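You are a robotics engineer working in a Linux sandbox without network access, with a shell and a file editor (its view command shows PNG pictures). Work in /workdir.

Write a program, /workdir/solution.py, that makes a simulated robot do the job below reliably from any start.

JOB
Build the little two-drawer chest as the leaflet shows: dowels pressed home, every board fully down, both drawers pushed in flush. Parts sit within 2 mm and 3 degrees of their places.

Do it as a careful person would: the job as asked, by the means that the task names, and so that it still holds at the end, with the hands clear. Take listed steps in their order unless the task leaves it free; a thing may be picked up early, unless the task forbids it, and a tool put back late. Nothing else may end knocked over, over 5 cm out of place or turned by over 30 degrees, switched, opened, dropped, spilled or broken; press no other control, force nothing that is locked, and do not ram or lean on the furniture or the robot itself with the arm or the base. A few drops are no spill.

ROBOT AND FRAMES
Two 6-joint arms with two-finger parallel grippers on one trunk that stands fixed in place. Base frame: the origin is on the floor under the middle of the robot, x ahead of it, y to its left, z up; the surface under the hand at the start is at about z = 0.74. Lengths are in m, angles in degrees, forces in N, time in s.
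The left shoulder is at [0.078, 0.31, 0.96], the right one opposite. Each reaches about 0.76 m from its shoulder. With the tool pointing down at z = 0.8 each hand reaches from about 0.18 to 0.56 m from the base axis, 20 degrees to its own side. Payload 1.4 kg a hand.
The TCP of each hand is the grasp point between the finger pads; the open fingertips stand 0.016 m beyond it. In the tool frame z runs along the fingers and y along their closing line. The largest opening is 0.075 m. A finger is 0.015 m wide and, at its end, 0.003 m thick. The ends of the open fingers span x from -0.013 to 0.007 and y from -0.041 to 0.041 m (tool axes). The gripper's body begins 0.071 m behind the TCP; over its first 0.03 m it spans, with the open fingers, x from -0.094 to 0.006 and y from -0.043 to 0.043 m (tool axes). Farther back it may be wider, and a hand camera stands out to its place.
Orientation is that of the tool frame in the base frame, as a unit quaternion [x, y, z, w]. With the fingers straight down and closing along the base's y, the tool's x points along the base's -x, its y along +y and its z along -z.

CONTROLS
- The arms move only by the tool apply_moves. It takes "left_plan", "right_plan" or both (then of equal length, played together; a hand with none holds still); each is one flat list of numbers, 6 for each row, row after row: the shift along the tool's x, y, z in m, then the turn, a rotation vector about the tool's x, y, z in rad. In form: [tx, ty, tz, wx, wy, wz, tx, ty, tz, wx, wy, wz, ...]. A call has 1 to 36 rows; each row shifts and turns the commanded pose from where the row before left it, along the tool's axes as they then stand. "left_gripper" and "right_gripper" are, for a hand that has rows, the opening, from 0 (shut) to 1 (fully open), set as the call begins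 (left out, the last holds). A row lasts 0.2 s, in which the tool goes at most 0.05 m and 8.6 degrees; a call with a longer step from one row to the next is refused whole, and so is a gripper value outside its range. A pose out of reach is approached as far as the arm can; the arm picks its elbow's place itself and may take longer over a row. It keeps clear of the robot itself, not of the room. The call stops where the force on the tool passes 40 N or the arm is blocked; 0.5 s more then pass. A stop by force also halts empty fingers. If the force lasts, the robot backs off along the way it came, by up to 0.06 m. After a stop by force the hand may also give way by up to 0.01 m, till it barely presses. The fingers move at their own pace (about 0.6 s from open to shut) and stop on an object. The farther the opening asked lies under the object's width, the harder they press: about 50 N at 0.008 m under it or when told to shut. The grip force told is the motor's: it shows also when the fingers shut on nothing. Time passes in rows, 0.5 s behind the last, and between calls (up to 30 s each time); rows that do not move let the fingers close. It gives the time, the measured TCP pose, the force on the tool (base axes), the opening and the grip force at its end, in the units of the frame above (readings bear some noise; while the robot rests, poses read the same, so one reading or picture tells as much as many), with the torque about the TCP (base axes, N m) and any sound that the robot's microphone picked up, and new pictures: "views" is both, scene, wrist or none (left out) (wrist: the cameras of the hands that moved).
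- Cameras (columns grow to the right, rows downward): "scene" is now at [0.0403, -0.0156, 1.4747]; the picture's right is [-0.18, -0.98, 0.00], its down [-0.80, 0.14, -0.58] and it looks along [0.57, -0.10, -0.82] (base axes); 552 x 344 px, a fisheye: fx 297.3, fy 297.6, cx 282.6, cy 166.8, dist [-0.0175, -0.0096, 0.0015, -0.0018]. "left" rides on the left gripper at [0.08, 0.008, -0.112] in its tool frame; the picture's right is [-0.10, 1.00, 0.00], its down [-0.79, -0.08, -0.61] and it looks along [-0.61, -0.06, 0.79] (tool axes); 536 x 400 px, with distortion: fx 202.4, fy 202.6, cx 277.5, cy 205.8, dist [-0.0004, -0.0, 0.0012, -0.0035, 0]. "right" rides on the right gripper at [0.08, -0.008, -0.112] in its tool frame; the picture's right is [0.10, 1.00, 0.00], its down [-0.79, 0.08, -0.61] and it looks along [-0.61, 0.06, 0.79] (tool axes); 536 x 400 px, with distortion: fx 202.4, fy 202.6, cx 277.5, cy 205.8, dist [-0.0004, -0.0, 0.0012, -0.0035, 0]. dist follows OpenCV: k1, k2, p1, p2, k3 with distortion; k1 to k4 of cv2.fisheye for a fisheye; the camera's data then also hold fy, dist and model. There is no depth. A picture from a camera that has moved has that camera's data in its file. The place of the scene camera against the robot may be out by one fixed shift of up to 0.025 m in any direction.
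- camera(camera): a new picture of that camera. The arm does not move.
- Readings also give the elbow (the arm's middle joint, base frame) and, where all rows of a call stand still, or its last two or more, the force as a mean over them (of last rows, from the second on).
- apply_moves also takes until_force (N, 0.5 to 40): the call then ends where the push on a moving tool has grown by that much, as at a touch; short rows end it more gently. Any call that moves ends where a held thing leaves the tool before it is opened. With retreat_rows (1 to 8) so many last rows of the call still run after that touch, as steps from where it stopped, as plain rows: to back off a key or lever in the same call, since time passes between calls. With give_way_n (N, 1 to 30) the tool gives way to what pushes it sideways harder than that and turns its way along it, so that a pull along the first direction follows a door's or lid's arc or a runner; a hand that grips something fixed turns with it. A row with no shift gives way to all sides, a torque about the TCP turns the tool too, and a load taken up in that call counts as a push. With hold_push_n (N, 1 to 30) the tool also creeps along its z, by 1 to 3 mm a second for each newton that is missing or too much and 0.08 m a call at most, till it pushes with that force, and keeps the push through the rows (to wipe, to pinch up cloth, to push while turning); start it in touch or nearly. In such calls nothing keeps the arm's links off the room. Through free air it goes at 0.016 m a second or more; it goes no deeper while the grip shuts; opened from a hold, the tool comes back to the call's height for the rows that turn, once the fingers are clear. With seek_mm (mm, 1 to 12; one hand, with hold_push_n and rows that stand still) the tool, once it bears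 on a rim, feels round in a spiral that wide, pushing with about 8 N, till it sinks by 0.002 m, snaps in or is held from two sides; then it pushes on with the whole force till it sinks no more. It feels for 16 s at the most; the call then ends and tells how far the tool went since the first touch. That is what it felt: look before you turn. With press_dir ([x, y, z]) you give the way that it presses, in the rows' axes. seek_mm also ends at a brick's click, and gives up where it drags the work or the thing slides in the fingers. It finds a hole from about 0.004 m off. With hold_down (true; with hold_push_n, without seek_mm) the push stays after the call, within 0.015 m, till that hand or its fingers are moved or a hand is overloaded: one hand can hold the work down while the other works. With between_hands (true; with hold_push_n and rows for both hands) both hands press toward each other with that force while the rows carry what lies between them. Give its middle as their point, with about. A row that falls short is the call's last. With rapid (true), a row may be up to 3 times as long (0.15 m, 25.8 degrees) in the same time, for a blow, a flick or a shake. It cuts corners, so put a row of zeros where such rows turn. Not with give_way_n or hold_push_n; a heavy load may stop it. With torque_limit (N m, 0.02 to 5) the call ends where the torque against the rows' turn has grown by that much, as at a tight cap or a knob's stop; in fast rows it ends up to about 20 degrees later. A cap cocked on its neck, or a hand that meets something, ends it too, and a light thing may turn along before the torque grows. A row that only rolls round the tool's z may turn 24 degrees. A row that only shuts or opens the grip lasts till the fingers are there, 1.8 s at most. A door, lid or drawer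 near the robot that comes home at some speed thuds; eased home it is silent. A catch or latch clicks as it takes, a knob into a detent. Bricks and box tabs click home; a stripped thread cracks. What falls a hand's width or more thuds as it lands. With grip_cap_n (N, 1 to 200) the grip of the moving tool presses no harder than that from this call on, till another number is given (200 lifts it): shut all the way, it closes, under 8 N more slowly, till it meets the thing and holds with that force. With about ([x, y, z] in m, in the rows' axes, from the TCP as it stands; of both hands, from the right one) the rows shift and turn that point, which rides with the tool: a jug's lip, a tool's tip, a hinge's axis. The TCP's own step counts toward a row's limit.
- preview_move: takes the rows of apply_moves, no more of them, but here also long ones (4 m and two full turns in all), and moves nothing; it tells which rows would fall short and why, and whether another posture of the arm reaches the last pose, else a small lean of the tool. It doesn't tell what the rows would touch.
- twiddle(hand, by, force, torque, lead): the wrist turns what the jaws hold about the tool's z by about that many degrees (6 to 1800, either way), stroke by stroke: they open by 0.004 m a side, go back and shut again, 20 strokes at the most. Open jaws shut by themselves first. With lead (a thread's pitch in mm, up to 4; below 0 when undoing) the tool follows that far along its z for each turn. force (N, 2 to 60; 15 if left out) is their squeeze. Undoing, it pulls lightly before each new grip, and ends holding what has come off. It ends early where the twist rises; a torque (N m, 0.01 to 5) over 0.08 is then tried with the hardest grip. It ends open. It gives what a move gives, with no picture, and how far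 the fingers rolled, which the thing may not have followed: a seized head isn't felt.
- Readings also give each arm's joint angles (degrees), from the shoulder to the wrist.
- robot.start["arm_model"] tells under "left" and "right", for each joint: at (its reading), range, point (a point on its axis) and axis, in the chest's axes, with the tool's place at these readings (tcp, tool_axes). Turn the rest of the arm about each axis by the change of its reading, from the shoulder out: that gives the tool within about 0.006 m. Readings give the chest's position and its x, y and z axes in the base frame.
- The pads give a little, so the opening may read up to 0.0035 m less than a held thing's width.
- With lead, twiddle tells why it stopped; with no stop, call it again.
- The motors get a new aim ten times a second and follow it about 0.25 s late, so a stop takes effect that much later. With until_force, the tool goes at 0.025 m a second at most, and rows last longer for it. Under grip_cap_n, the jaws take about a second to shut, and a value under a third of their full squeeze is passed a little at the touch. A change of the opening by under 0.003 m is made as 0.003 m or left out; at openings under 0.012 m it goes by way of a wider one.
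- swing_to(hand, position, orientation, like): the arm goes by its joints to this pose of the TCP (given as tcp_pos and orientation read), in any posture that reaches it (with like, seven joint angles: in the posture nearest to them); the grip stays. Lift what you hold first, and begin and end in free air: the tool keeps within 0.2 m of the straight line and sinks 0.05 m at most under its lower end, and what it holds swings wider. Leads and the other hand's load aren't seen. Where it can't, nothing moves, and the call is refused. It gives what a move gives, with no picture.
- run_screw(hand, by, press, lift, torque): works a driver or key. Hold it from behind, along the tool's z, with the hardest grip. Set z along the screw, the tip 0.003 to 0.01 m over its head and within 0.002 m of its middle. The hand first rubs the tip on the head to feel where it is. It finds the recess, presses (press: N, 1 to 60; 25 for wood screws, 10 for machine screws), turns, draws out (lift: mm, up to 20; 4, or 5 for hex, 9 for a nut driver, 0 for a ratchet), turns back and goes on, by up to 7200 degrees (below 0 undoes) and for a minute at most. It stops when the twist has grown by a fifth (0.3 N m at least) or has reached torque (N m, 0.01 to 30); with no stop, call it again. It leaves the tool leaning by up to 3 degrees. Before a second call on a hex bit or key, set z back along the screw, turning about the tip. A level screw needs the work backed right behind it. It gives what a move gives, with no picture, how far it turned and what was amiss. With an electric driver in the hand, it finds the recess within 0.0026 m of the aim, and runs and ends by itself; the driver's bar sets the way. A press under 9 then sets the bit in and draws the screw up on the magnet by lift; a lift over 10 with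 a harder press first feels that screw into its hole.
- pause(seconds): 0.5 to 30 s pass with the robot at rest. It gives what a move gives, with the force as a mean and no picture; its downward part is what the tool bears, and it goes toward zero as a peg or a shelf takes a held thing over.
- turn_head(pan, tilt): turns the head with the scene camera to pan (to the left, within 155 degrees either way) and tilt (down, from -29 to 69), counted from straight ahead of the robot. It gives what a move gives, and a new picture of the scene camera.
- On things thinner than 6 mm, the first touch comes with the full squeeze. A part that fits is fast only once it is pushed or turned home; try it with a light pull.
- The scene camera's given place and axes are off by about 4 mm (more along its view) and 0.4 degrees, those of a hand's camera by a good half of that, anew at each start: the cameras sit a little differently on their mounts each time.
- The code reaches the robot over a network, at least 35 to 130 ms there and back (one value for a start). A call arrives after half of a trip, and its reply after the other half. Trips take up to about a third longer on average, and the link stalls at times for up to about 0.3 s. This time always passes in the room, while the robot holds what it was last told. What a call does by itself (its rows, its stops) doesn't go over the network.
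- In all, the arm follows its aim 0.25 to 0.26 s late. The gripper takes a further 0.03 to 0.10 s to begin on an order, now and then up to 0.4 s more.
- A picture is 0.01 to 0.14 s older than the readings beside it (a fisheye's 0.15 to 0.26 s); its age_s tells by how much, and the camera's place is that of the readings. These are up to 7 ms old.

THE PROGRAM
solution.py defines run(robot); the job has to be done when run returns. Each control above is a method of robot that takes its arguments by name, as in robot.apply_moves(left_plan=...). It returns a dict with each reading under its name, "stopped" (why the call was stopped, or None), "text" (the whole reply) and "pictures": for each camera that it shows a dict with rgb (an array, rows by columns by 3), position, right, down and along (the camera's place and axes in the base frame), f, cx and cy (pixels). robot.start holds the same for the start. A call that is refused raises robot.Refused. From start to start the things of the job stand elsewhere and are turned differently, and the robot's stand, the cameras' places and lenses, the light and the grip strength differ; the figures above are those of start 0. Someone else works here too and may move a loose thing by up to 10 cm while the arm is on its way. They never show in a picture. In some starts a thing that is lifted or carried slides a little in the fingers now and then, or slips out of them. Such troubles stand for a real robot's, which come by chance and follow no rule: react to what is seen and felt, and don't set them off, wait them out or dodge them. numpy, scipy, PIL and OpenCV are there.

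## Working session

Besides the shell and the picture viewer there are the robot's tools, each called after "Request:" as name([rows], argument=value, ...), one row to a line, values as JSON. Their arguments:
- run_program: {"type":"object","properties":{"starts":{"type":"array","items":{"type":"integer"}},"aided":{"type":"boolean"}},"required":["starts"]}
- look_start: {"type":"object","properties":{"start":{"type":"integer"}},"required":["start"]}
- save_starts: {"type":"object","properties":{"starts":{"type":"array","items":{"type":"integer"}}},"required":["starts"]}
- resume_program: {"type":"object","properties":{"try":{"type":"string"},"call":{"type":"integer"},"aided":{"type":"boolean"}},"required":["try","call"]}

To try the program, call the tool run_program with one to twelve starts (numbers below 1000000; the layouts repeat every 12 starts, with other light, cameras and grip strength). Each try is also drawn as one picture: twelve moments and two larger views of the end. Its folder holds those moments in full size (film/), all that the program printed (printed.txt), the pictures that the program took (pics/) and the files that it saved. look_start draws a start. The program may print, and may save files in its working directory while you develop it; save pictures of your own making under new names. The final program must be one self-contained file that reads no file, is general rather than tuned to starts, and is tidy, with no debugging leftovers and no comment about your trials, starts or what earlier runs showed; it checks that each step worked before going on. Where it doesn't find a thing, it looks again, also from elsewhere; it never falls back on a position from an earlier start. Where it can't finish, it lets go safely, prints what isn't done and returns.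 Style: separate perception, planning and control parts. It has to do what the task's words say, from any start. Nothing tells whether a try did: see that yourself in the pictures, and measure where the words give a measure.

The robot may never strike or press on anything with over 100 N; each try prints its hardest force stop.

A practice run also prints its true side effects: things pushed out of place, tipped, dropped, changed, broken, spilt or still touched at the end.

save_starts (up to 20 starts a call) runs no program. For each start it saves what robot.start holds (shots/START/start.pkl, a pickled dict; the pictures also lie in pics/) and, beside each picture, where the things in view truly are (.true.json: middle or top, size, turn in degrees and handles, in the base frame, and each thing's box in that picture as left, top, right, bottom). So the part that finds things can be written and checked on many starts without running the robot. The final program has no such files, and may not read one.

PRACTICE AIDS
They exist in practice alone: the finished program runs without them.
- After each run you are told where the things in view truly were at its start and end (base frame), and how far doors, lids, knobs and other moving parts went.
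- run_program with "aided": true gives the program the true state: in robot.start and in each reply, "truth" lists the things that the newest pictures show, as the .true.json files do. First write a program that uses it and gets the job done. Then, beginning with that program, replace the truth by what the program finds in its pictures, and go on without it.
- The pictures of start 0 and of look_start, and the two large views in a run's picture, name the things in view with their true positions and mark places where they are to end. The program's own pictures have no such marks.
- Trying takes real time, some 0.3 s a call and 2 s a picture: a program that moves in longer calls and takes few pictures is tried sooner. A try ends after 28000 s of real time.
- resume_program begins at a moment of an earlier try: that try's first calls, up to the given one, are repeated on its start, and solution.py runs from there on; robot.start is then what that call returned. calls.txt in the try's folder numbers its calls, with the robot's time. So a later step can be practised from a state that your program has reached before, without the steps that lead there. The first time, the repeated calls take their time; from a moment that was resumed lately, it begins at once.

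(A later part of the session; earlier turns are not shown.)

```bash
cd /workdir; cat src/a_geometry.py src/b_kit.py src/c_arm.py
```

```text
"""Builds the two-drawer chest of the leaflet with a two-armed robot.

The work is described in the frame of the blue work board (x away from the robot, y to the
left, z up from the board's face).  The parts of the program are: geometry and kit, arm model,
perception, planning, control, and the steps of the job.
"""
import itertools

import cv2
import numpy as np
from scipy.spatial.transform import Rotation

MM = 0.001
DEG = np.pi / 180
HANDS = ('left', 'right')


class Trouble(Exception):
    """A step could not be done the way it was tried."""


# ======================================================================================
# Geometry
# ======================================================================================

def rot_x(a):
    c, s = np.cos(a), np.sin(a)
    return np.array([[1, 0, 0], [0, c, -s], [0, s, c]])


def rot_y(a):
    c, s = np.cos(a), np.sin(a)
    return np.array([[c, 0, s], [0, 1, 0], [-s, 0, c]])


def rot_z(a):
    c, s = np.cos(a), np.sin(a)
    return np.array([[c, -s, 0], [s, c, 0], [0, 0, 1]])


def rot_about(vector):
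    return cv2.Rodrigues(np.asarray(vector, float))[0]


def rotvec(R):
    return Rotation.from_matrix(R).as_rotvec()


def pose(p=(0, 0, 0), R=None):
    T = np.eye(4)
    T[:3, 3] = p
    if R is not None:
        T[:3, :3] = R
    return T


def inverse(T):
    return pose(-T[:3, :3].T @ T[:3, 3], T[:3, :3].T)


def apply(T, points):
    return np.asarray(points) @ T[:3, :3].T + T[:3, 3]


def step_pose(step):
    """Pose of a small step: a shift and a rotation vector."""
    return pose(step[:3], rot_about(step[3:]))


def step_between(A, B):
    """The step, in the axes of A, that leads from pose A to pose B."""
    return np.r_[A[:3, :3].T @ (B[:3, 3] - A[:3, 3]), rotvec(A[:3, :3].T @ B[:3, :3])]


def shifted(T, shift):
    return pose(T[:3, 3] + shift, T[:3, :3])


def blend(A, B, share):
    return A @ step_pose(share * step_between(A, B))


def unit(v):
    v = np.asarray(v, float)
    return v / np.linalg.norm(v, axis=-1, keepdims=True)


def heading(T):
    return np.arctan2(T[1, 0], T[0, 0])


def spread(x, y, z, rx, ry, rz):
    """Covariance of a pose from standard deviations in millimetres and degrees."""
    return np.diag(np.square([x * MM, y * MM, z * MM, rx * DEG, ry * DEG, rz * DEG]))


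# ======================================================================================
# The kit: shapes of the parts, in millimetres, each in its own frame
# ======================================================================================

OTHER, WHITE, BLUE, WOOD, PINK, BLACK, BROWN, GREY = range(8)


class Part:
    """A rigid thing made of boxes and of round pieces (pins, holes), and where it is."""

    def __init__(self, name, boxes=(), rounds=(), at=None, edges=True):
        self.name = name
        self.boxes = [(np.array(b[0::2][:3]) * MM, np.array(b[1::2][:3]) * MM, b[6]) for b in boxes]
        self.rounds = [(points * MM, colour) for points, colour in rounds]
        self.edges = edges
        self.pose = np.eye(4) if at is None else at
        self.cov = None
        self.hand = None
        self.grip = None


def turned(profile, x=0.0, y=0.0):
    """Points on an upright round piece; the profile lists (height, radius)."""
    a = np.arange(16) * np.pi / 8
    return np.vstack([np.c_[x + r * np.cos(a), y + r * np.sin(a), np.full(16, z)] for z, r in profile])


HOLES = [(85 + x, y) for y in (-127.5, 0, 127.5) for x in (-42, 30)]


def make_board():
    holes = [(turned([(17, 4.2)], x, y), BLACK) for x, y in HOLES]
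    return Part('work board', [(-180, 180, -350.3, 350.3, -8, -0.7, BLUE), (17.6, 152.4, -134.8, 134.8, 2.5, 16.8, WHITE),
                               (-120, 120, -193.3, -163, 0.5, 11.3, BLACK)], holes)


def make_upright(name, rear, y):
    pins = [(turned([(75, 4), (82.5, 4), (84.7, 2.5)], x), WOOD) for x in (-42, 30)]
    return Part(name, [(-67.5, rear, -7.4, 7.4, 0.5, 74.7, WHITE)], pins, pose((0, y * MM, 0)))


def make_back():
    return Part('back', [(-124.5, 124.5, -1.4, 1.4, -0.3, 73.2, BROWN)], at=pose((0, 0.322, 0)))


def make_top():
    return Part('top', [(-67.4, 67.4, -134.8, 134.8, 0.3, 14.8, WHITE), (55.6, 67.4, -134.8, 134.8, 14.8, 40, WHITE)],
                at=pose((-0.1, 0, 0.025)))


def make_drawer(name):
    """A drawer; its frame is at the middle of the front's lower edge, with x toward the back."""
    boxes = [(0, 7.8, -55.2, 55.2, 0.5, 73, PINK), (7.8, 119, -50.3, -44.8, 0, 63, WOOD),
             (7.8, 119, 44.8, 50.3, 0, 63, WOOD), (114, 119, -44.8, 44.8, 0, 63, WOOD), (7.8, 114, -44.8, 44.8, 0, 4.5, WOOD)]
    knob = turned([(-20, 5), (-17, 8), (-13, 8)])[:, ::-1] + [0, 0, 36.5]
    return Part(name, boxes, [(knob, WOOD)])


def make_dowel(name):
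    """A dowel; its frame is in its middle, with z along it."""
    return Part(name, rounds=[(turned([(-15, 2.6), (-13.3, 4), (13.3, 4), (15, 2.6)]), WOOD)])


# ======================================================================================
# The arms: kinematics in the robot's base frame, and the shape of a hand
# ======================================================================================

SHOULDER = {'left': np.array([0.06, 0.3, 0.96]), 'right': np.array([0.06, -0.3, 0.96])}
SHOULDER_OUT, UPPER_ARM, FOREARM, FOREARM_BEND, WRIST = 0.0191, 0.264, 0.2531, 0.2398, 0.0748
TOOL = np.array([0.0441, 0, 0.1654])
JOINT_LOW = np.array([-120, -60, 27, -81, -80, -110]) * DEG
JOINT_HIGH = np.array([120, 105, 165, 81, 80, 110]) * DEG
STIFFNESS = np.array([80, 80, 80, 11, 11, 11.0])
STICKING = np.array([0.1, 0.4, 0.5, 0.8, 0.6, 0.4]) * DEG
FULL_OPENING = 0.075
TIP = 0.016


def chain(q, hand):
    """The joints' places and axes, and the tool's pose."""
    R1 = rot_z(q[0])
    R2, R3, R4 = R1 @ rot_y(q[1]), R1 @ rot_y(q[1] + q[2] - FOREARM_BEND), R1 @ rot_y(q[1] + q[2] + q[3])
    R6 = R4 @ rot_x(q[4]) @ rot_z(q[5])
    shoulder = SHOULDER[hand] + SHOULDER_OUT * R1[:, 0]
    elbow = shoulder + UPPER_ARM * R2[:, 2]
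    wrist = elbow + FOREARM * R3[:, 2]
    hub = wrist + WRIST * R4[:, 2]
    places = np.array([SHOULDER[hand], shoulder, elbow, wrist, hub, hub])
    axes = np.array([R1[:, 2], R1[:, 1], R1[:, 1], R1[:, 1], R4[:, 0], R6[:, 2]])
    return places, axes, pose(hub + R6 @ TOOL, R6)


def forward(q, hand):
    return chain(q, hand)[2]


def jacobian(q, hand, point=(0, 0, 0)):
    """Shift and turn (base axes) of a point of the tool for a turn of each joint."""
    places, axes, tool = chain(q, hand)
    return np.vstack([np.cross(axes, apply(tool, point) - places).T, axes.T])


def backward(T, hand):
    """Joint angles for one or many tool poses; NaN beyond the arm's length."""
    R = T[..., :3, :3]
    hub = T[..., :3, 3] - R @ TOOL - SHOULDER[hand]
    q0 = np.arctan2(hub[..., 1], hub[..., 0])
    c, s = np.cos(q0)[..., None], np.sin(q0)[..., None]
    ahead, aside = c * R[..., 0, :] + s * R[..., 1, :], c * R[..., 1, :] - s * R[..., 0, :]
    pitch = np.arctan2(ahead[..., 2], R[..., 2, 2]) % (2 * np.pi)
    out = np.hypot(hub[..., 0], hub[..., 1]) - SHOULDER_OUT - WRIST * np.sin(pitch)
    up = hub[..., 2] - WRIST * np.cos(pitch)
    cosine = (out ** 2 + up ** 2 - UPPER_ARM ** 2 - FOREARM ** 2) / (2 * UPPER_ARM * FOREARM)
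    bend = np.where(np.abs(cosine) < 1, np.arccos(np.clip(cosine, -1, 1)), np.nan)
    q1 = np.arctan2(out, up) - np.arctan2(FOREARM * np.sin(bend), UPPER_ARM + FOREARM * np.cos(bend))
    q2 = bend + FOREARM_BEND
    return np.stack([q0, q1, q2, pitch - q1 - q2, -np.arcsin(np.clip(aside[..., 2], -1, 1)),
                     np.arctan2(aside[..., 0], aside[..., 1])], axis=-1)


def read_joints(reply, hand):
    """Joint angles that agree best with the rounded readings of joints, elbow and tool."""
    angles = reply[hand + '_joint angles']
    side = -1 if hand == 'left' else 1
    q = np.array([side * angles[0], angles[1], angles[3], angles[4], side * (angles[5] - 90), side * angles[6]]) * DEG
    places, axes, tool = chain(q, hand)
    elbow = np.cross(axes, places[2] - places).T * [1, 1, 0, 0, 0, 0]
    turn = Rotation.from_quat(reply[hand + '_orientation']).as_matrix() @ tool[:3, :3].T
    J = np.vstack([np.eye(6), jacobian(q, hand), elbow[:2]])
    gap = np.r_[np.zeros(6), reply[hand + '_tcp_pos'] - tool[:3, 3], rotvec(turn), (reply[hand + '_elbow'] - places[2])[:2]]
    weight = 1 / np.r_[[0.04 * DEG] * 6, [0.06 * MM] * 3, [0.05 * DEG] * 3, [0.12 * MM] * 2]
    return q + np.linalg.lstsq(J * weight[:, None], gap * weight, rcond=None)[0]


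def joint_room(q):
    """How far the nearest joint is from its limit; negative if beyond it or out of reach."""
    return np.nan_to_num(np.minimum(q - JOINT_LOW, JOINT_HIGH - q), nan=-1.0).min(axis=-1)


def tool_axes(azimuth, tilt, roll=0.0):
    """Fingers down, tilted forward toward the azimuth with the camera underneath, then rolled."""
    return rot_z(azimuth) @ rot_y(-tilt) @ np.diag([-1.0, 1, -1]) @ rot_z(roll)


# Along a finger, in millimetres: z in the tool frame, x of its back edge, its thickness.
FINGER = np.array([(16, -13, 3), (8, -18, 4.5), (0, -25, 6.5), (-10, -33, 9.5), (-20, -43, 12.5), (-32, -59, 16),
                   (-42, -80, 19), (-54, -94, 23), (-68, -94, 25)])
HAND_BOXES = [(-94, 7, -44, 44, -101, -68, BLACK), (-76, -12, -32, 32, -200, -101, BLACK),
              (-12, 70, -10, 10, -134, -122, BLACK), (66, 102, -24, 24, -140, -110, BLACK)]


def hand_boxes(width):
    """Boxes round a hand that is open this wide."""
    half = width / MM / 2
    boxes = list(HAND_BOXES)
    for (z1, front, thin), (z0, back, thick) in zip(FINGER[:-1], FINGER[1:]):
        outer, edge = half + (thin + thick) / 2, (front + back) / 2
        boxes += [(edge, 5, half, outer, z0, z1, BLACK), (edge, 5, -outer, -half, z0, z1, BLACK)]
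    return boxes
```

```bash
cd /workdir; cat src/d_vision.py src/e_calibration.py
```

```text
# ======================================================================================
# Perception: pictures, outlines of the parts in them, and fits of poses to the outlines
# ======================================================================================

# Usual log brightness and log red/blue ratio of each material; unknown for OTHER.
TINT = np.array([[np.nan, np.nan], [0, 0.05], [-0.8, -0.45], [-0.4, 0.6], [-0.4, 0.3],
                 [-1.6, 0.05], [-1.2, 0.65], [-0.15, 0.0]])
BOX_EDGES = [(axis, a, b) for axis in range(3) for a in (0, 1) for b in (0, 1)]


class Picture:
    """One picture, its lens, and the camera's pose in the board frame."""

    def __init__(self, data, hand=None):
        self.hand = hand
        self.rgb = data['rgb'].astype(np.float32)
        self.size = np.array(self.rgb.shape[1::-1])
        self.focal = np.array([data['f'], data.get('fy', data['f'])])
        self.centre = np.array([data['cx'], data['cy']])
        self.dist = np.r_[data.get('dist', ()), np.zeros(5)][:5]
        self.fisheye = data.get('model') == 'fisheye'
        u, _, v = np.linalg.svd(np.array([data['right'], data['down'], data['along']]).T)
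        self.given = pose(data['position'], u @ v)
        self.pose = self.given
        self.cov = None

    def bend(self, xy):
        r2 = np.sum(xy * xy, axis=-1, keepdims=True)
        if self.fisheye:
            r = np.sqrt(r2) + 1e-12
            angle = np.arctan(r)
            return xy * angle * np.polyval(np.r_[self.dist[3::-1], 1], angle ** 2) / r
        k1, k2, p1, p2, k3 = self.dist
        p = np.array([p2, p1])
        return xy * (1 + r2 * (k1 + r2 * (k2 + r2 * k3)) + 2 * (xy @ p)[..., None]) + p * r2

    def project(self, points):
        """Pixels and depths of points of the board frame."""
        local = (points - self.pose[:3, 3]) @ self.pose[:3, :3]
        depth = local[..., 2]
        xy = np.clip(local[..., :2] / np.maximum(depth, 1e-4)[..., None], -8, 8)
        return self.bend(xy) * self.focal + self.centre, depth

    def rays(self, pixels):
        """Directions through pixels, scaled to unit depth."""
        bent = (np.asarray(pixels, float) - self.centre) / self.focal
        if self.fisheye:
            r = np.linalg.norm(bent, axis=-1, keepdims=True) + 1e-12
            angle = r
            for _ in range(4):
                angle = r / np.polyval(np.r_[self.dist[3::-1], 1], angle ** 2)
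            xy = bent * np.tan(np.minimum(angle, 1.5)) / r
        else:
            xy = bent
            for _ in range(3):
                xy = xy + bent - self.bend(xy)
        return np.concatenate([xy, np.ones_like(xy[..., :1])], axis=-1) @ self.pose[:3, :3].T

    def on_level(self, pixels, z):
        rays = self.rays(pixels)
        return self.pose[:3, 3] + rays * ((z - self.pose[2, 3]) / rays[..., 2:])

    def inside(self, pixels, margin=2):
        return np.all((pixels > margin) & (pixels < self.size - 1 - margin), axis=-1)

    def sample(self, pixels, image=None):
        image = self.rgb if image is None else image
        flat = pixels.reshape(-1, pixels.shape[-2], 2).astype(np.float32)
        values = cv2.remap(image, flat, None, cv2.INTER_LINEAR, borderMode=cv2.BORDER_REPLICATE)
        return values.reshape(pixels.shape[:-1] + image.shape[2:])


class Solids:
    """The boxes of some parts as they stand, for rays and distances."""

    def __init__(self, parts):
        rows = [(part, lo, hi, colour) for part in parts for lo, hi, colour in part.boxes]
        self.parts = [row[0] for row in rows]
        self.axes = np.array([part.pose[:3, :3] for part in self.parts]).reshape(-1, 3, 3)
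        self.middle = np.array([apply(part.pose, (lo + hi) / 2) for part, lo, hi, _ in rows]).reshape(-1, 3)
        self.half = np.array([(hi - lo) / 2 for _, lo, hi, _ in rows]).reshape(-1, 3)
        self.colour = np.array([row[3] for row in rows] + [OTHER])

    def cast(self, origin, rays):
        """For each ray the depth of the first hit, the box (-1 for none) and its face."""
        shape = rays.shape[:-1]
        rays = rays.reshape(-1, 3).astype(np.float32)
        start = np.einsum('bji,bj->bi', self.axes, origin - self.middle)
        enters, leave = [], np.inf
        for axis in range(3):
            slope = 1 / (rays @ self.axes[:, :, axis].T.astype(np.float32) + np.float32(1e-9))
            middle = -start[:, axis].astype(np.float32) * slope
            reach = self.half[:, axis].astype(np.float32) * np.abs(slope)
            enters.append(middle - reach)
            leave = np.minimum(leave, middle + reach)
        enter = np.maximum(np.maximum(enters[0], enters[1]), enters[2])
        enter[(enter > leave) | (enter < 0.002)] = np.inf
        box = enter.argmin(axis=1)
        row = np.arange(len(box))
        depth = enter[row, box]
        face = np.argmax([e[row, box] for e in enters], axis=0)
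        none = np.isinf(depth)
        return depth.reshape(shape), np.where(none, -1, box).reshape(shape), np.where(none, 0, face).reshape(shape)

    def distance(self, points):
        """Signed distance of each point from the nearest box."""
        least = np.full(points.shape[:-1], np.inf)
        flat = points.reshape(-1, 3)
        low, high = flat.min(axis=0) - 0.04, flat.max(axis=0) + 0.04
        reach = np.einsum('bij,bj->bi', np.abs(self.axes), self.half)
        for b in np.flatnonzero(np.all((self.middle + reach > low) & (self.middle - reach < high), axis=1)):
            beyond = np.abs((points - self.middle[b]) @ self.axes[b]) - self.half[b]
            outside = np.sqrt(np.square(np.maximum(beyond, 0)).sum(axis=-1))
            least = np.minimum(least, outside + np.minimum(beyond.max(axis=-1), 0))
        return np.minimum(least, 0.04)


def box_pieces(picture, part):
    """Short pieces (from, to) of the box edges of a part that face the camera."""
    eye = apply(inverse(part.pose), picture.pose[:3, 3])
    lines = []
    for lo, hi, _ in part.boxes:
        ends = (lo, hi)
        facing = (eye < lo, eye > hi)
        for axis, a, b in BOX_EDGES:
            i, j = (axis + 1) % 3, (axis + 2) % 3
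            if facing[a][i] or facing[b][j]:
                line = np.array([lo, hi])
                line[:, i], line[:, j] = ends[a][i], ends[b][j]
                lines.append(line)
    if not lines:
        return np.zeros((0, 2, 3))
    lines = apply(part.pose, np.array(lines))
    share = np.linspace(0, 1, 41)
    pixels, depth = picture.project(lines[:, :1] + share[:, None] * (lines[:, 1:] - lines[:, :1]))
    seen = picture.inside(pixels, -10) & (depth > 0.02)
    lengths = np.linalg.norm(np.diff(pixels, axis=1), axis=2) * (seen[:, 1:] & seen[:, :-1])
    pieces = [np.zeros((0, 2, 3))]
    for line, run in zip(lines, np.c_[np.zeros(len(lines)), np.cumsum(lengths, axis=1)]):
        if run[-1] > 7:
            cuts = np.interp(np.linspace(1.5, run[-1] - 1.5, int(run[-1] / 16) + 2), run, share)
            points = line[0] + cuts[:, None] * (line[1] - line[0])
            pieces.append(np.stack([points[:-1], points[1:]], axis=1))
    return np.concatenate(pieces)


def round_pieces(picture, points):
    """Short pieces of the outline of a convex round piece, with its inside on their left."""
    pixels, depth = picture.project(points)
    if depth.min() < 0.02 or not picture.inside(pixels).any():
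        return np.zeros((0, 2, 3))
    hull = cv2.convexHull(pixels.astype(np.float32), clockwise=True, returnPoints=False)[:, 0]
    hull = np.r_[hull, hull[0]]
    run = np.r_[0, np.cumsum(np.linalg.norm(np.diff(pixels[hull], axis=0), axis=1))]
    if run[-1] < 11:
        return np.zeros((0, 2, 3))
    middles = np.linspace(0, run[-1], max(6, int(run[-1] / 4)), endpoint=False)
    at = (middles[:, None] + [-0.8, 0.8]) % run[-1]
    return np.stack([np.interp(at, run, points[hull, axis]) for axis in range(3)], axis=-1)


class Outline:
    """The pieces of outline that a picture should show, and the edges found near each."""

    def __init__(self, picture, parts, solids, reach):
        pieces, owner, colour = [np.zeros((0, 2, 3))], [], []
        for index, part in enumerate(parts):
            if part.edges:
                groups = [(round_pieces(picture, apply(part.pose, points)), c) for points, c in part.rounds]
                for found, c in groups + [(box_pieces(picture, part), -1)]:
                    pieces.append(found)
                    owner += [index] * len(found)
                    colour += [c] * len(found)
        pieces, owner, colour = np.concatenate(pieces), np.array(owner, int), np.array(colour, int)
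        pixels, depth = picture.project(pieces)
        along = unit(pixels[:, 1] - pixels[:, 0] + 1e-9)
        normal = np.c_[-along[:, 1], along[:, 0]]
        across = pixels[:, :, None] + np.array([-2.6, -0.8, 0.8, 2.6])[:, None] * normal[:, None, None]
        hit, box, face = solids.cast(picture.pose[:3, 3], picture.rays(across))
        label, seen = box * 3 + face, solids.colour[box]
        is_round = colour >= 0
        hidden = hit < (depth * 0.96 - 0.002)[:, :, None]
        grazing = picture.focal[0] * 0.06
        near = np.abs(hit - depth[:, :, None]) < depth[:, :, None] / grazing
        index_of = {id(part): index for index, part in enumerate(parts)}
        own = np.array([index_of.get(id(part), -1) for part in solids.parts] + [-1])[box] == owner[:, None, None]
        step = (label[:, :, 1] != label[:, :, 2]) & np.any((own & near)[:, :, 1:3], axis=2)
        flush = (face[:, :, 1] == face[:, :, 2]) & (seen[:, :, 1] == seen[:, :, 2]) & np.all(near[:, :, 1:3], axis=2)
        step &= ~(flush & np.all(own[:, :, 1:3], axis=2))
        contrast = seen[:, :, 1] != seen[:, :, 2]
        alone = (label[:, :, 0] == label[:, :, 1]) & (label[:, :, 2] == label[:, :, 3])
        plain = (seen[:, :, 0] == seen[:, :, 1]) & (seen[:, :, 2] == seen[:, :, 3])
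        good_box = np.all(step & (alone | (contrast & plain)), axis=1) & np.all(seen[:, 0] == seen[:, 1], axis=1)
        covered = hit < (depth - 0.0006 - depth / picture.focal[0])[:, :, None]
        sunk = np.any(covered[:, :, 1], axis=1) & (colour != BLACK)
        good_round = ~sunk & ~np.any(hidden[:, :, :2] | (hidden & ~own)[:, :, 2:], axis=(1, 2))
        keep = np.where(is_round, good_round, good_box) & np.all(picture.inside(pixels, 4), axis=1)
        sides = np.c_[np.where(is_round, colour, seen[:, 0, 1]), seen[:, 0, 2]]

        self.picture, self.owner, self.sides = picture, owner[keep], sides[keep]
        self.pixels, self.normal, self.points = pixels[keep], normal[keep], pieces[keep].mean(axis=1)
        self.noise = np.where(is_round, 0.5, np.where(np.all(alone & contrast, axis=1), 0.3, 0.55))[keep]
        moved = picture.project(self.points[:, None] + np.vstack([np.zeros(3), 1e-4 * np.eye(3)]))[0]
        self.slope = np.einsum('nij,nj->ni', moved[:, 1:] - moved[:, :1], self.normal) / 1e-4
        self.offsets, self.weights = self.search(reach) if keep.any() else (np.zeros((0, 3)), np.zeros((0, 3)))

    def search(self, reach):
        """The three likeliest edges across each piece: their offsets in pixels and their weights."""
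        steps = np.arange(-reach - 2, reach + 2.1, 0.5)
        share = np.linspace(0, 1, 7)[:, None]
        line = self.pixels[:, :1] + share * (self.pixels[:, 1:] - self.pixels[:, :1])
        profile = self.picture.sample(line[:, :, None] + steps[:, None] * self.normal[:, None, None]).mean(axis=1)
        change = profile[:, 3:] + profile[:, 2:-1] - profile[:, 1:-2] - profile[:, :-3]
        strength = np.sqrt(np.square(change).mean(axis=2)) / 2
        before, middle, after = strength[:, :-2], strength[:, 1:-1], strength[:, 2:]
        fine = 0.25 * (after - before) / np.maximum(2 * middle - before - after, 1e-3)
        offsets = (steps[2:-3] + 0.25) + np.clip(fine, -0.25, 0.25)
        logs = np.log(profile + 12)
        jump = logs[:, :-5] - logs[:, 5:]
        light, tint = jump.mean(axis=2), jump[..., 0] - jump[..., 2]
        expected = TINT[self.sides[:, 0]] - TINT[self.sides[:, 1]]
        misfit = np.square((light - expected[:, :1]) / 0.6) + np.square((tint - 0.8 * expected[:, 1:]) / 0.28)
        match = np.where(np.isnan(misfit), 0.4, 0.04 + np.exp(-0.5 * np.nan_to_num(misfit)))
        weights = np.where((middle >= before) & (middle > after), match * middle ** 2 / (middle ** 2 + 36), 0)
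        best = np.argsort(-weights * (1 - 0.3 * np.abs(offsets) / reach), axis=1)[:, :4]
        return np.take_along_axis(offsets, best, 1), np.take_along_axis(weights, best, 1)

    def jacobian(self, T):
        """Pixels that each piece moves for a step of a frame T that carries it."""
        return np.c_[self.slope @ T[:3, :3], np.cross(self.points - T[:3, 3], self.slope) @ T[:3, :3]]


def agreement(offsets, weights, moved, width):
    """Weight of each found edge when the pieces have moved so far."""
    return weights * np.exp(-0.5 * np.square((offsets - moved[..., None]) / width))


def solve_offsets(J, offsets, weights, noise, mean, cov, widths, starts):
    """The robust step that lays the pieces on their edges, and its information matrix."""
    prior = np.linalg.inv(cov)
    trials = [np.zeros(len(mean))]
    if starts:
        draws = np.random.default_rng(0).standard_normal((starts, len(mean))) @ np.linalg.cholesky(cov).T + mean
        scores = agreement(offsets, weights, draws @ J.T, widths[0]).max(axis=2).sum(axis=1)
        trials += list(draws[np.argsort(-scores)[:5]])
    best = None
    rows = np.arange(len(J))
    for step in trials:
        for width in widths:
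            for _ in range(2):
                support = agreement(offsets, weights, J @ step, width)
                choice = support.argmax(axis=1)
                trust = support[rows, choice] / (support.sum(axis=1) + 0.12)
                scale = trust / (noise ** 2 + max(width - 0.7, 0) ** 2)
                information = J.T @ (J * scale[:, None])
                step = np.linalg.solve(information + prior, J.T @ (scale * offsets[rows, choice]) + prior @ mean)
        score = 3 * trust.sum() - 0.5 * (step - mean) @ prior @ (step - mean)
        if best is None or score > best[0]:
            best = score, step, information, trust
    return best[1:]


def fit(pictures, parts, free=(), blockers=()):
    """Adjusts the pictures' cameras and the free parts to the edges; all need a covariance.

    A held part rides on the camera of its hand.  Returns for each part the number of pieces
    of outline that were looked for and the number found.
    """
    blocks = list(pictures) + list(free)
    cameras = {picture.hand: picture for picture in pictures}
    carrier = {id(part): cameras.get(part.hand) if part.hand else None for part in list(parts) + list(blockers)}
    size = 6 * len(blocks)
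    cov = np.zeros((size, size))
    for i, block in enumerate(blocks):
        cov[6 * i:6 * i + 6, 6 * i:6 * i + 6] = block.cov
    total = np.zeros(size)
    reach = None
    for round_number in range(4):
        solids = Solids(list(parts) + list(blockers))
        outlines = [Outline(picture, parts, solids, reach or 4) for picture in pictures]
        J = np.zeros((sum(len(o.owner) for o in outlines), size))
        first = 0
        for outline in outlines:
            rows = slice(first, first + len(outline.owner))
            first = rows.stop
            for i, block in enumerate(blocks):
                rides = np.array([part is block or carrier[id(part)] is block for part in parts], float)
                sign = rides[outline.owner] - (block is outline.picture)
                J[rows, 6 * i:6 * i + 6] = sign[:, None] * outline.jacobian(block.pose)
        if len(J) == 0:
            return {part.name: (0, 0) for part in parts}
        if reach is None:
            doubt = np.percentile(np.sqrt(np.einsum('ni,ij,nj->n', J, cov, J)), 90)
            reach = int(np.clip(2.5 * doubt + 2, 4, 36))
            for outline in outlines:
                if reach > 4 and len(outline.owner):
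                    outline.offsets, outline.weights = outline.search(reach)
        offsets, weights, noise = (np.concatenate([getattr(o, key) for o in outlines])
                                   for key in ('offsets', 'weights', 'noise'))
        widths = np.geomspace(np.clip(reach / 4, 1.2, 4), 0.7, 3 if reach <= 4 else 5)
        starts = 0 if reach <= 5 else min(25 * reach, 600)
        step, information, trust = solve_offsets(J, offsets, weights, noise, -total, cov, widths, starts)
        total += step
        for i, block in enumerate(blocks):
            before, block.pose = block.pose, block.pose @ step_pose(step[6 * i:6 * i + 6])
            for part in list(parts) + list(blockers):
                if carrier[id(part)] is block:
                    part.pose = block.pose @ inverse(before) @ part.pose
        moved = np.abs(J @ step).max()
        if moved < 0.7 and reach <= 6:
            break
        reach = 4 if moved < 8 else 6
    after = np.linalg.inv(information + np.linalg.inv(cov))
    for i, block in enumerate(blocks):
        block.cov = after[6 * i:6 * i + 6, 6 * i:6 * i + 6]
    owner = np.concatenate([o.owner for o in outlines])
    first = 0
    for outline in outlines:
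        outline.trust = trust[first:first + len(outline.owner)]
        outline.picture.outline = outline
        first += len(outline.owner)
    return {part.name: (int(np.sum(owner == i)), int(np.sum(trust[owner == i] > 0.4))) for i, part in enumerate(parts)}


class Calibration:
    """Learns from the pictures where the hands truly are for given joint readings.

    A Kalman filter holds the board's pose in the base frame and, for each arm, a shift and a
    tilt of its base, joint offsets, sag, play, the camera's seat and a slowly changing rest.
    """

    BOARD = 4
    ARM = 35
    REST = np.r_[[0.15 * DEG] * 6, [0.4 * MM] * 3]
    PRIOR = np.r_[[12 * MM] * 3, [0.4 * DEG] * 2, np.array([1, 2, 2, 3, 2.5, 3.5]) * DEG, [0.7 * DEG] * 3,
                  [0.06 * DEG] * 6, [1.5 * MM] * 3, [0.2 * DEG] * 3, REST]
    PLAY = np.array([-0.03, -0.09, 0, -0.05, -0.1, -0.13]) * DEG
    NOISE = spread(0.15, 0.15, 0.15, 0.05, 0.05, 0.05)

    def __init__(self, seats):
        self.seat = seats
        self.fingers = {hand: inverse(seats[hand]) for hand in HANDS}
        self.state = np.zeros(self.BOARD + 2 * self.ARM)
        self.cov = np.diag(np.square(np.r_[np.zeros(self.BOARD), self.PRIOR, self.PRIOR]))

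    def span(self, hand):
        first = self.BOARD + self.ARM * HANDS.index(hand)
        return slice(first, first + self.ARM)

    def board(self, state=None):
        """The board's pose in the base frame."""
        state = self.state if state is None else state
        return pose(state[:3], rot_z(state[3]))

    def set_board(self, T, shift, turn):
        self.state[:self.BOARD] = *T[:3, 3], heading(T)
        self.doubt_board(shift, turn, lift=shift / 2)

    def doubt_board(self, shift, turn, lift=0.0):
        self.cov[:self.BOARD, :self.BOARD] += np.diag(np.square([shift, shift, lift, turn]))

    def terms(self, hand, state):
        """Board frame from the arm's own frame, and the camera's seat on the tool."""
        a = state[self.span(hand)]
        base = pose(SHOULDER[hand] + a[:3] + a[32:], rot_about([a[3], a[4], 0])) @ pose(-SHOULDER[hand])
        return inverse(self.board(state)) @ base, self.seat[hand] @ step_pose(a[20:26])

    def offsets(self, hand, q, sense, state):
        a = state[self.span(hand)]
        upper, fore, tool = np.sin([q[..., 1], q[..., 1] + q[..., 2] - FOREARM_BEND, q[..., 1:4].sum(axis=-1)])
        sag = np.stack([0 * upper, a[11] * (upper + fore), a[12] * fore, a[13] * tool, 0 * upper, 0 * upper], axis=-1)
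        return a[5:11] + sag + (self.PLAY + a[14:20]) * sense + a[26:32]

    def camera(self, hand, q, sense, state=None):
        state = self.state if state is None else state
        frame, seat = self.terms(hand, state)
        return frame @ forward(q + self.offsets(hand, q, sense, state), hand) @ seat

    def tool(self, hand, q, sense=0.0):
        """True pose of the fingers in the board frame."""
        return self.camera(hand, q, sense) @ self.fingers[hand]

    def joints(self, hand, tools, sense=0.0):
        """The readings at which the fingers are at one or many poses of the board frame."""
        frame, seat = self.terms(hand, self.state)
        true = backward(inverse(frame) @ tools @ inverse(seat @ self.fingers[hand]), hand)
        return true - self.offsets(hand, true - self.state[self.span(hand)][5:11], sense, self.state)

    def travelled(self, hand, angle):
        """The unexplained rest of the error fades and is renewed as the joints travel."""
        rest = np.arange(len(self.state))[self.span(hand)][26:]
        keep = np.exp(-0.04 - angle / (25 * DEG))
        self.state[rest] *= keep
        self.cov[rest] *= keep
        self.cov[:, rest] *= keep
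        self.cov[rest, rest] += (1 - keep ** 2) * self.REST ** 2

    def expect(self, hand, q, sense):
        """The camera's pose, its covariance, and how it depends on the state."""
        T = self.camera(hand, q, sense)
        H = np.zeros((6, len(self.state)))
        back = inverse(T)
        for i in np.r_[:self.BOARD, self.span(hand)]:
            state = self.state.copy()
            state[i] += 1e-6
            D = back @ self.camera(hand, q, sense, state)
            H[:, i] = np.array([D[0, 3], D[1, 3], D[2, 3], D[2, 1], D[0, 2], D[1, 0]]) / 1e-6
        return T, H @ self.cov @ H.T + self.NOISE, H

    def learn(self, hand, q, sense, picture):
        """Takes in a camera pose that was fitted with the expected one as its prior."""
        T, S, H = self.expect(hand, q, sense)
        gain = self.cov @ H.T @ np.linalg.inv(S)
        self.state += gain @ step_between(T, picture.pose)
        self.state += gain @ step_between(self.camera(hand, q, sense), picture.pose) * (np.trace(S[3:, 3:]) > DEG ** 2)
        values, vectors = np.linalg.eigh(S - picture.cov)
        self.cov -= gain @ (vectors * np.maximum(values, 0)) @ vectors.T @ gain.T
        self.cov = (self.cov + self.cov.T) / 2


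def log_colours(picture):
    """Log colours of a picture, with its white taken as zero."""
    rgb = cv2.GaussianBlur(picture.rgb, (0, 0), 0.7)
    light = rgb.mean(axis=2)
    bright = (light > np.percentile(light, 85)) & (rgb.max(axis=2) < 250)
    white = np.median(rgb[bright], axis=0) if bright.sum() > 200 else np.full(3, 240.0)
    return np.log((rgb + 6) / (white + 6)).astype(np.float32)


def find_board(picture, level):
    """The board's rough pose in the base frame, from its blue in a scene picture; or None."""
    r, g, b = cv2.split(log_colours(picture))
    blue = ((b - r > 0.22) & (b - g > 0.04) & (g - r > 0.04) & (b > -2.2)).astype(np.float32)
    white = ((r > -0.3) & (b > -0.3)).astype(np.float32)
    x, y = np.meshgrid(np.arange(-0.2, 0.21, 0.012), np.arange(-0.378, 0.39, 0.012))
    x, y = x.ravel(), y.ravel()
    inside = (np.abs(x) < 0.18) & (np.abs(y) < 0.35)
    slab = (np.abs(y) < 0.12) & ((np.abs(x - 0.085) < 0.055) | (np.abs(x + 0.1) < 0.055))
    points = np.c_[x, y, np.where(slab, np.where(x > 0, 0.017, 0.04), 0.0)]
    wants_blue = np.where(inside, np.where(slab, -1.0, 1.0), -1.5)

    def score(places):
        turns = np.array([rot_z(a) for a in places[:, 2]])
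        world = np.einsum('nij,pj->npi', turns, points) + np.c_[places[:, :2], np.full(len(places), level)][:, None]
        pixels = picture.project(world)[0]
        return picture.sample(pixels, blue) @ wants_blue + 0.5 * picture.sample(pixels, white) @ slab

    places = np.array(list(itertools.product(np.arange(0.3, 0.72, 0.03), np.arange(-0.3, 0.41, 0.03), [0.0])))
    best = places[score(places).argmax()]
    for size in (0.012, 0.006, 0.003):
        steps = np.arange(-2, 3) * size
        places = best + np.array(list(itertools.product(steps, steps, 4 * steps)))
        scores = score(places)
        best = places[scores.argmax()]
    return pose([best[0], best[1], level], rot_z(best[2])) if scores.max() > 0.12 * inside.sum() else None
```

```bash
cd /workdir; cat dev/cell0.py dev/dbg.py dev/x4.py dev/mk.sh; cut -c1-260 runs/014_start10/printed.txt | head -70
```

```text
class Arm:
    def __init__(s,hand,r):
        s.hand=hand; s.sense=np.zeros(6); s.q=None; s.read(r); s.command=s.pose
    def read(s,r):
        q=read_joints(r,s.hand); s.pose=forward(q,s.hand); travel=0
        if s.q is not None:
            d=q-s.q; s.sense=np.clip(s.sense+d/(0.12*DEG)*(abs(d)>0.07*DEG),-1,1); travel=np.linalg.norm(d)
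        s.q=q; s.width=r[s.hand+'_width']; s.force=np.array(r[s.hand+'_wrist_force']); return travel
def strip(r):
    o=dict(r)
    if 'pictures' in o: o['pictures']={c:{k:v for k,v in p.items() if k!='rgb'} for c,p in o['pictures'].items()}
    return o
class Cell:
    def __init__(s,robot):
        s.r=robot; st=robot.start; s.log=[('start',{},strip(st))]; s.last=st
        s.arms={h:Arm(h,st) for h in HANDS}
        s.cal=Calibration({h:inverse(s.arms[h].pose)@Picture(st['pictures'][h]).given for h in HANDS})
        s.parts=[make_board(),make_upright('partition',54.2,185),make_upright('right',67.5,232),make_upright('left',67.5,279),make_back(),make_top()]
        s.table=Part('table',[(-220,400,-900,900,-60,-9,GREY)],edges=False); s.extra=[]
    def call(s,name,**k):
        r=getattr(s.r,name)(**k); s.log.append((name,k,strip(r)))
        if 'left_tcp_pos' in r:
            s.last=r
            for h,a in s.arms.items():
                t=a.read(r)
                if t>0.15*DEG: s.cal.travelled(h,t)
        return r
    def save(s): pickle.dump(s.log,open('log.pkl','wb'))
    def tool(s,h): a=s.arms[h]; return s.cal.tool(h,a.q,a.sense)
    def rows(s,h,qs,step=0.035,turn=6):
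        a=s.arms[h]; q=backward(a.command,h); P=[a.command]
        for g in qs:
            for n in range(1,300):
                Q=[P[-1]]+[forward(q+(g-q)*(i+1)/n,h) for i in range(n)]; D=np.array([step_between(Q[i],Q[i+1]) for i in range(n)])
                if np.linalg.norm(D[:,:3],axis=1).max()<=step and np.linalg.norm(D[:,3:],axis=1).max()<=turn*DEG: break
            P+=Q[1:]; q=g
        return [step_between(P[i],P[i+1]) for i in range(len(P)-1)],P[-1]
    def qgo(s,h,qs,step=0.035,turn=6,pad=0,grip=None,**k):
        rows,end=s.rows(h,qs,step,turn); rows+=[np.zeros(6)]*pad
        if grip is not None: k[h+'_gripper']=float(np.clip(grip/FULL_OPENING,0,1))
        while len(rows)>36: s.call('apply_moves',**{h+'_plan':[float(v) for v in np.concatenate(rows[:30])]},**{a:b for a,b in k.items() if a!='views'}); rows=rows[30:]
        r=s.call('apply_moves',**{h+'_plan':[float(v) for v in np.concatenate(rows)]},**k); s.arms[h].command=end
        odd=[(a,b) for a,b in r.items() if a not in s.r.start and a not in('truth','pictures') and 'allow a turn' not in a and 'mean force' not in a]
        if r['stopped'] or odd: print('   !',len(s.log)-1,r['stopped'],odd)
        return r
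    def go(s,h,T,**k):
        q=s.cal.joints(h,T); assert joint_room(q)>-3*DEG,('unreachable',h,T[:3,3],q/DEG); return s.qgo(h,[q],**k)
    def hands(s):
        out=[]
        for h in HANDS:
            g=Part(h+' hand',hand_boxes(s.arms[h].width),at=s.tool(h),edges=False); g.hand=h; out.append(g)
        return out
    def look(s,*hs,reply=None,free=()):
        pics=[]
        for h in hs:
            r=reply if reply and h in reply.get('pictures',{}) else s.call('camera',camera=h)
            p=Picture(r['pictures'][h],h); a=s.arms[h]; p.pose,p.cov,_=s.cal.expect(h,a.q,a.sense); p.before=p.pose; p.n=len(s.log)-1; pics.append(p)
        for p in s.parts:
            if p.hand: a=s.arms[p.hand]; p.pose=s.cal.camera(p.hand,a.q,a.sense)@p.grip
        q=fit(pics,s.parts,free,[s.table]+s.hands()+s.extra); s.q=q; s.pics=pics
        for p in pics:
            a=s.arms[p.hand]; t=p.outline.trust[p.outline.owner==0] if hasattr(p,'outline') else np.zeros(0)
            p.good=(t>0.4).sum()>0.55*len(t)
            if p.good: s.cal.learn(p.hand,a.q,a.sense,p)
            for b in free:
                if b.hand==p.hand: b.grip=inverse(p.pose)@b.pose
        return pics
    def settle(s,h,T,tol=0.4*MM,n=5,point=(0,0,TIP),say=False,**k):
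        a=s.arms[h]; out=[]
        for i in range(n+1):
            d=s.cal.joints(h,T,a.sense)-a.q; goal=s.cal.joints(h,T,np.where(abs(d)>0.15*DEG,np.sign(d),a.sense)); d=goal-a.q
            e=np.linalg.norm(apply(s.tool(h),point)-apply(T,point)); out.append(float(round(e*1e3,1)))
            if (e<tol and abs(d).max()<0.5*DEG) or i==n: break
            lead=backward(a.command,h)-a.q; move=abs(d)>np.array([.03,.03,.04,.06,.08,.25])*DEG
            new=np.where(move,np.where(lead*np.sign(d)>0.4*STICKING,lead,0.8*STICKING*np.sign(d))+d,lead)
            s.qgo(h,[a.q+new],**k)
        if say: print('settle',h,out)
        return e
    def tr(s,*names):
        B=inverse(s.cal.board())
        for t in s.last.get('truth',[]):
            if any(n in t['name'] for n in names): print('    T',t['name'],t['centre'],t['yaw'],t['tilt'],t['foot_top_z'])
    def park(s,h,**k):
        sg=1 if h=='left' else -1
        return s.qgo(h,[backward(pose([0.28,sg*0.53,0.97],tool_axes(sg*20*DEG,15*DEG)),h)],**k)
    def begin(s):
        for h in HANDS: s.park(h)
        r=s.call('turn_head',pan=6.0,tilt=55.0); B=find_board(Picture(r['pictures']['scene']),0.749); s.cal.set_board(B,15*MM,1.2*DEG)
        for h in HANDS:
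            sg=1 if h=='left' else -1; n=0
            for x,y,z,tilt,roll,da in ((-0.03,0.1,0.2,15,0,0),(0.0,0.06,0.17,25,50,0),(-0.02,0.12,0.16,20,-50,0),(-0.05,0.08,0.15,25,0,30),(-0.03,0.12,0.16,25,0,-25)):
                p=np.array([x,sg*y,z]); d=apply(B,p)-SHOULDER[h]; R=tool_axes(np.arctan2(d[1],d[0])-sg*da*DEG,tilt*DEG,roll*DEG)
                while joint_room(s.cal.joints(h,pose(p,R)))<3*DEG and p[0]>-0.3: p=p-0.01*unit(d*[1,1,0])
                r=s.go(h,pose(p,R),pad=1,views='wrist'); pic,=s.look(h,reply=r)
                if s.verbose: print(h,s.q['work board'],(step_between(pic.before,pic.pose)*[1e3,1e3,1e3,57,57,57]).round(1))
            s.park(h)
    def push(s,h,T,F,point=(0,0,TIP),**k):
        q=s.cal.joints(h,T); J=jacobian(q,h,point)[:3]; F=s.cal.board()[:3,:3]@np.array(F,float)
        return s.qgo(h,[q+J.T@F/STIFFNESS],**k)
    def felt(s,h,point=(0,0,TIP)):
        a=s.arms[h]; J=jacobian(a.q,h,point)[:3]; tau=(backward(a.command,h)-a.q)*STIFFNESS; w=1/(STICKING*STIFFNESS+0.02)
        return np.linalg.lstsq(J.T*w[:,None],tau*w,rcond=None)[0]
    def resync(s,h,T=None):
        a=s.arms[h]; a.command=a.pose if T is None else T
        return s.call('swing_to',hand=h,position=[float(v) for v in a.command[:3,3]],orientation=[float(v) for v in Rotation.from_matrix(a.command[:3,:3]).as_quat()])
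    def shot(s,name,crop=(170,130,200,150),sc=3):
        ims=[overlay(p,sc,crop,name) for p in s.pics]; s.ims=getattr(s,'ims',[])+ims
import pickle,sys,os,glob,time
np.set_printoptions(precision=4, suppress=True, linewidth=200)
def overlay(pic,sc=2,crop=None,txt=''):
    im=cv2.resize(np.clip(pic.rgb,0,255).astype(np.uint8)[...,::-1],None,fx=sc,fy=sc,interpolation=cv2.INTER_CUBIC)
    o=getattr(pic,'outline',None)
    if o is not None:
        for px,t in zip(o.pixels,o.trust):
            a,b=((px+0.5)*sc-0.5)*16; cv2.line(im,tuple(a.astype(int)),tuple(b.astype(int)),(0,255,0) if t>0.4 else (0,0,255),1,cv2.LINE_AA,4)
    if pic.hand: im=im[::-1,::-1].copy()
    if crop: x,y,w,h=[int(c*sc) for c in crop]; im=im[y:y+h,x:x+w].copy()
    cv2.putText(im,txt,(5,15),0,0.5,(0,255,255),1)
    return im
def montage(ims,cols,out='/tmp/a.png'):
    H=max(i.shape[0] for i in ims);W=max(i.shape[1] for i in ims)
    ims=[cv2.copyMakeBorder(i,0,H-i.shape[0],0,W-i.shape[1],0) for i in ims]
    while len(ims)%cols: ims.append(np.zeros_like(ims[0]))
    cv2.imwrite(out,np.vstack([np.hstack(ims[r:r+cols]) for r in range(0,len(ims),cols)]))
def truth_board(L):
    tb=[t for e in L for t in e[2].get('truth',[]) if 'plinth' in t['name']][0]
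    return pose([tb['centre'][0],tb['centre'][1],0.749],rot_z((tb['yaw']+90)*DEG))@pose([-0.085,0,0])
def load_log(run):
    L=pickle.load(open(f'runs/{run}/log.pkl','rb'))
    for c in ('left','right','scene'):
        files=sorted(glob.glob(f'runs/{run}/pics/*_{c}.png'),key=lambda f:int(os.path.basename(f).split('_')[0])); ps=[e[2]['pictures'][c] for e in L if c in e[2].get('pictures',{})]
        for p,f in zip(ps,files if len(files)==len(ps) else files[len(files)-len(ps):]): p['file']=f
    return L
def with_rgb(run,i,r):
    r=dict(r); r['pictures']={c:dict(p,rgb=cv2.imread(p['file'])[...,::-1]) for c,p in r.get('pictures',{}).items()}; return r
class Replay:
    def __init__(s,run): s.run=run; s.L=load_log(run); s.i=0; s.start=with_rgb(run,0,s.L[0][2])
    def __getattr__(s,name):
        def f(**k):
            s.i+=1; assert s.L[s.i][0]==name,(s.i,name,s.L[s.i][0]); return with_rgb(s.run,s.i,s.L[s.i][2])
        return f
def run(robot):
    c=Cell(robot); c.verbose=False; h='right'; a=c.arms[h]
    try:
        c.begin()
        d=make_dowel('d'); d.pose=pose([-0.06,-0.178,0.017]); d.cov=spread(1,1,3,3,3,1); c.parts.append(d)
        R=tool_axes(10*DEG,20*DEG); top=np.array([0,0,9.])*MM
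        def tool_at(p): return pose(p-R@top,R)      # dowel's top end 9 mm along the tool
        c.go(h,shifted(tool_at(np.array([-0.06,-0.178,0.032])),[0,0,0.1]),grip=0.022)
        c.go(h,shifted(tool_at(np.array([-0.06,-0.178,0.032])),[0,0,0.02]),pad=1); c.look(h,free=[d]); c.shot('over'); print(c.q['d'],d.pose[:3,3],d.pose[:3,2])
        T=pose(apply(d.pose,[0,0,0.015])-R@np.array([-3,0,7])*MM,R); c.settle(h,T,tol=1*MM,n=3,say=True)
        r=c.qgo(h,[backward(a.command,h)],pad=4,grip=0); print('w',a.width,r['right_grasp_force'])
        d.hand=h; d.grip=inverse(c.cal.camera(h,a.q,a.sense))@d.pose; d.cov=spread(1,1,1,2,2,1); c.look(h,free=[d]); c.shot('grip')
        G=c.cal.fingers[h]; hold=lambda:inverse(G)@d.grip
        c.go(h,shifted(T,[0,0,0.07]),step=0.01)
        hole=np.array([*HOLES[0],17])*MM
        def tool_for(p):
            H=hold(); Rt=rot_about(np.cross(R@H[:3,2],[0,0,1]))@R; return pose(p-Rt@apply(H,[0,0,-0.015]),Rt)
        c.go(h,tool_for(hole+[0,0,0.06])); c.go(h,tool_for(hole+[0,0,0.008]),step=0.01,pad=1)
        d.cov=spread(.7,.7,.7,2,2,1); c.look(h,free=[d]); c.shot('hover'); tip=lambda:((apply(c.tool(h)@hold(),[0,0,-0.015])-hole)*1e3).round(1); print('hover',tip(),c.q['d']); c.tr('dowel')
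        pt=apply(hold(),[0,0,-0.015])
        for F in ([0,0,-3],):
            r=c.push(h,tool_for(hole+[-0.004,0,0]),F,pt,step=0.004,pad=1); print('land',tip(),c.felt(h,pt).round(1),a.force)
        d.cov=spread(.7,.7,.7,2,2,1); c.look(h,free=[d]); c.shot('land'); print(tip())
        for i in range(6):
            e=tip()[:2]
            if tip()[2]<-1.5: break
            r=c.push(h,tool_for(hole),np.r_[-unit(e)*(1+0.5*i),-4],pt,step=0.003,pad=1); print('drag',tip(),c.felt(h,pt).round(1),a.force)
        d.cov=spread(.7,.7,.7,2,2,1); c.look(h,free=[d]); c.shot('in'); print(tip())
        for F in (8,12,16,22,28,32):
            r=c.push(h,tool_for(hole+[0,0,tip()[2]*MM]),[0,0,-F],pt,step=0.004,pad=2); print('press',F,tip(),c.felt(h,pt).round(1),a.force,r.get('sound'))
        d.cov=spread(.7,.7,2,2,2,1); c.look(h,free=[d]); c.shot('home'); print(tip())
        r=c.push(h,c.tool(h),[0,0,6],pt,step=0.004,pad=2); print('pull',tip(),c.felt(h,pt).round(1),a.force)
        c.push(h,c.tool(h),[0,0,0],pt); c.qgo(h,[backward(a.command,h)],pad=3,grip=0.02); d.hand=None
        c.go(h,shifted(c.tool(h),[0,0,0.03]),pad=1,views='both'); d.cov=spread(.3,.3,2,1,1,1); c.look(h,free=[d]); c.shot('end'); print(d.pose[:3,3],d.pose[:3,2]); c.tr('dowel')
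    finally: c.save(); montage(c.ims,3,'m.png')
#!/bin/bash
# usage: mk.sh files... : dev build of solution.py
cd /workdir; cat src/[a-e]_*.py > solution.py; echo "import pickle,time,os,sys" >> solution.py; echo "np.set_printoptions(precision=4, suppress=True, linewidth=200)" >> solution.py; cat "$@" >> solution.py; python3 -m py_compile solution.py
(12, 12) [-0.06  -0.178  0.018] [0.0005 0.0037 1.    ]
settle right [22.9, 8.5, 4.5, 3.5]
w 0.0057 54.9
hover [ 0.  -1.7 10.6] (7, 6)
    T fluted dowel [0.416, -0.201, 0.753] -71.0 90 [0.748, 0.758]
    T fluted dowel [0.544, -0.179, 0.792] -110.0 6 [0.777, 0.808]
    T fluted dowel [0.498, -0.277, 0.753] -57.0 90 [0.748, 0.758]
    T fluted dowel [0.557, -0.292, 0.753] -79.0 90 [0.748, 0.758]
land [-5.1 -0.2 -2.6] [-0.1 -0.3 -2. ] [-2.  -1.5  8.3]
[-5.2 -1.1 -1.2]
   ! 30 stopped in row 4 (right hand): the held thing left the tool; the commanded pose is now the measured one [('stopped in row 4 (right hand)', 'the held thing left the tool; the commanded pose is now the measured one')]
drag [-5.6 -3.4 -9.7] [ 0.4  0.2 -0.9] [-0.6  0.8  1.5]
[ -6.4  -1.8 -10.8]
press 8 [-13.7  -3.4 -21.7] [ 0.3 -0.2 -5.6] [-1.6  0.3 24. ] None
   ! 33 stopped in row 8 (right hand): the force on the tool passed its limit at 41 N (the readings are from after the stop); the commanded pose is now the measured one [('stops so far', '1, the hardest at 41 N'), ('stopped in row 8 (right hand)', 'the force o
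press 12 [-13.   -3.6 -21.7] [  1.6   0.2 -14.5] [-1.7 -0.1 16.9] None
   ! 34 None [('stops so far', '1, the hardest at 41 N')]
press 16 [-17.2  -5.1 -27.2] [  0.9   0.1 -16.5] [-0.3 -0.3 28.4] None
   ! 35 stopped in row 5 (right hand): the force on the tool passed its limit at 40 N (the readings are from after the stop); the commanded pose is now the measured one [('stops so far', '2, the hardest at 41 N'), ('stopped in row 5 (right hand)', 'the force o
press 22 [-12.5  -3.7 -21.3] [  2.2   0.1 -27. ] [-1.2  0.4 17. ] None
   ! 36 None [('stops so far', '2, the hardest at 41 N')]
press 28 [-17.4  -4.6 -27. ] [  0.5  -0.7 -28.7] [ 0.   0.5 28.7] None
   ! 37 stopped in row 6 (right hand): the force on the tool passed its limit at 42 N (the readings are from after the stop); the commanded pose is now the measured one [('stops so far', '3, the hardest at 42 N'), ('stopped in row 6 (right hand)', 'the force o
press 32 [-12.1  -4.2 -21.4] [  1.9  -0.3 -36.7] [-2.3 -0.5 16.8] None
[-10.8  -3.2 -18.1]
   ! 40 None [('stops so far', '3, the hardest at 42 N')]
pull [ 63.2  18.2 130.8] [ 15.5   3.3 -31.1] [ 0.   0.2 -1.7]
   ! 41 None [('stops so far', '3, the hardest at 42 N')]
   ! 42 None [('stops so far', '3, the hardest at 42 N')]
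   ! 43 None [('stops so far', '3, the hardest at 42 N')]
[ 0.0326 -0.1304  0.014 ] [0.0291 0.0257 0.9992]
    T fluted dowel [0.497, -0.062, 0.753] -11.0 90 [0.747, 0.759]
    T fluted dowel [0.498, -0.277, 0.753] -57.0 90 [0.748, 0.758]
    T fluted dowel [0.557, -0.292, 0.753] -79.0 90 [0.748, 0.758]
```

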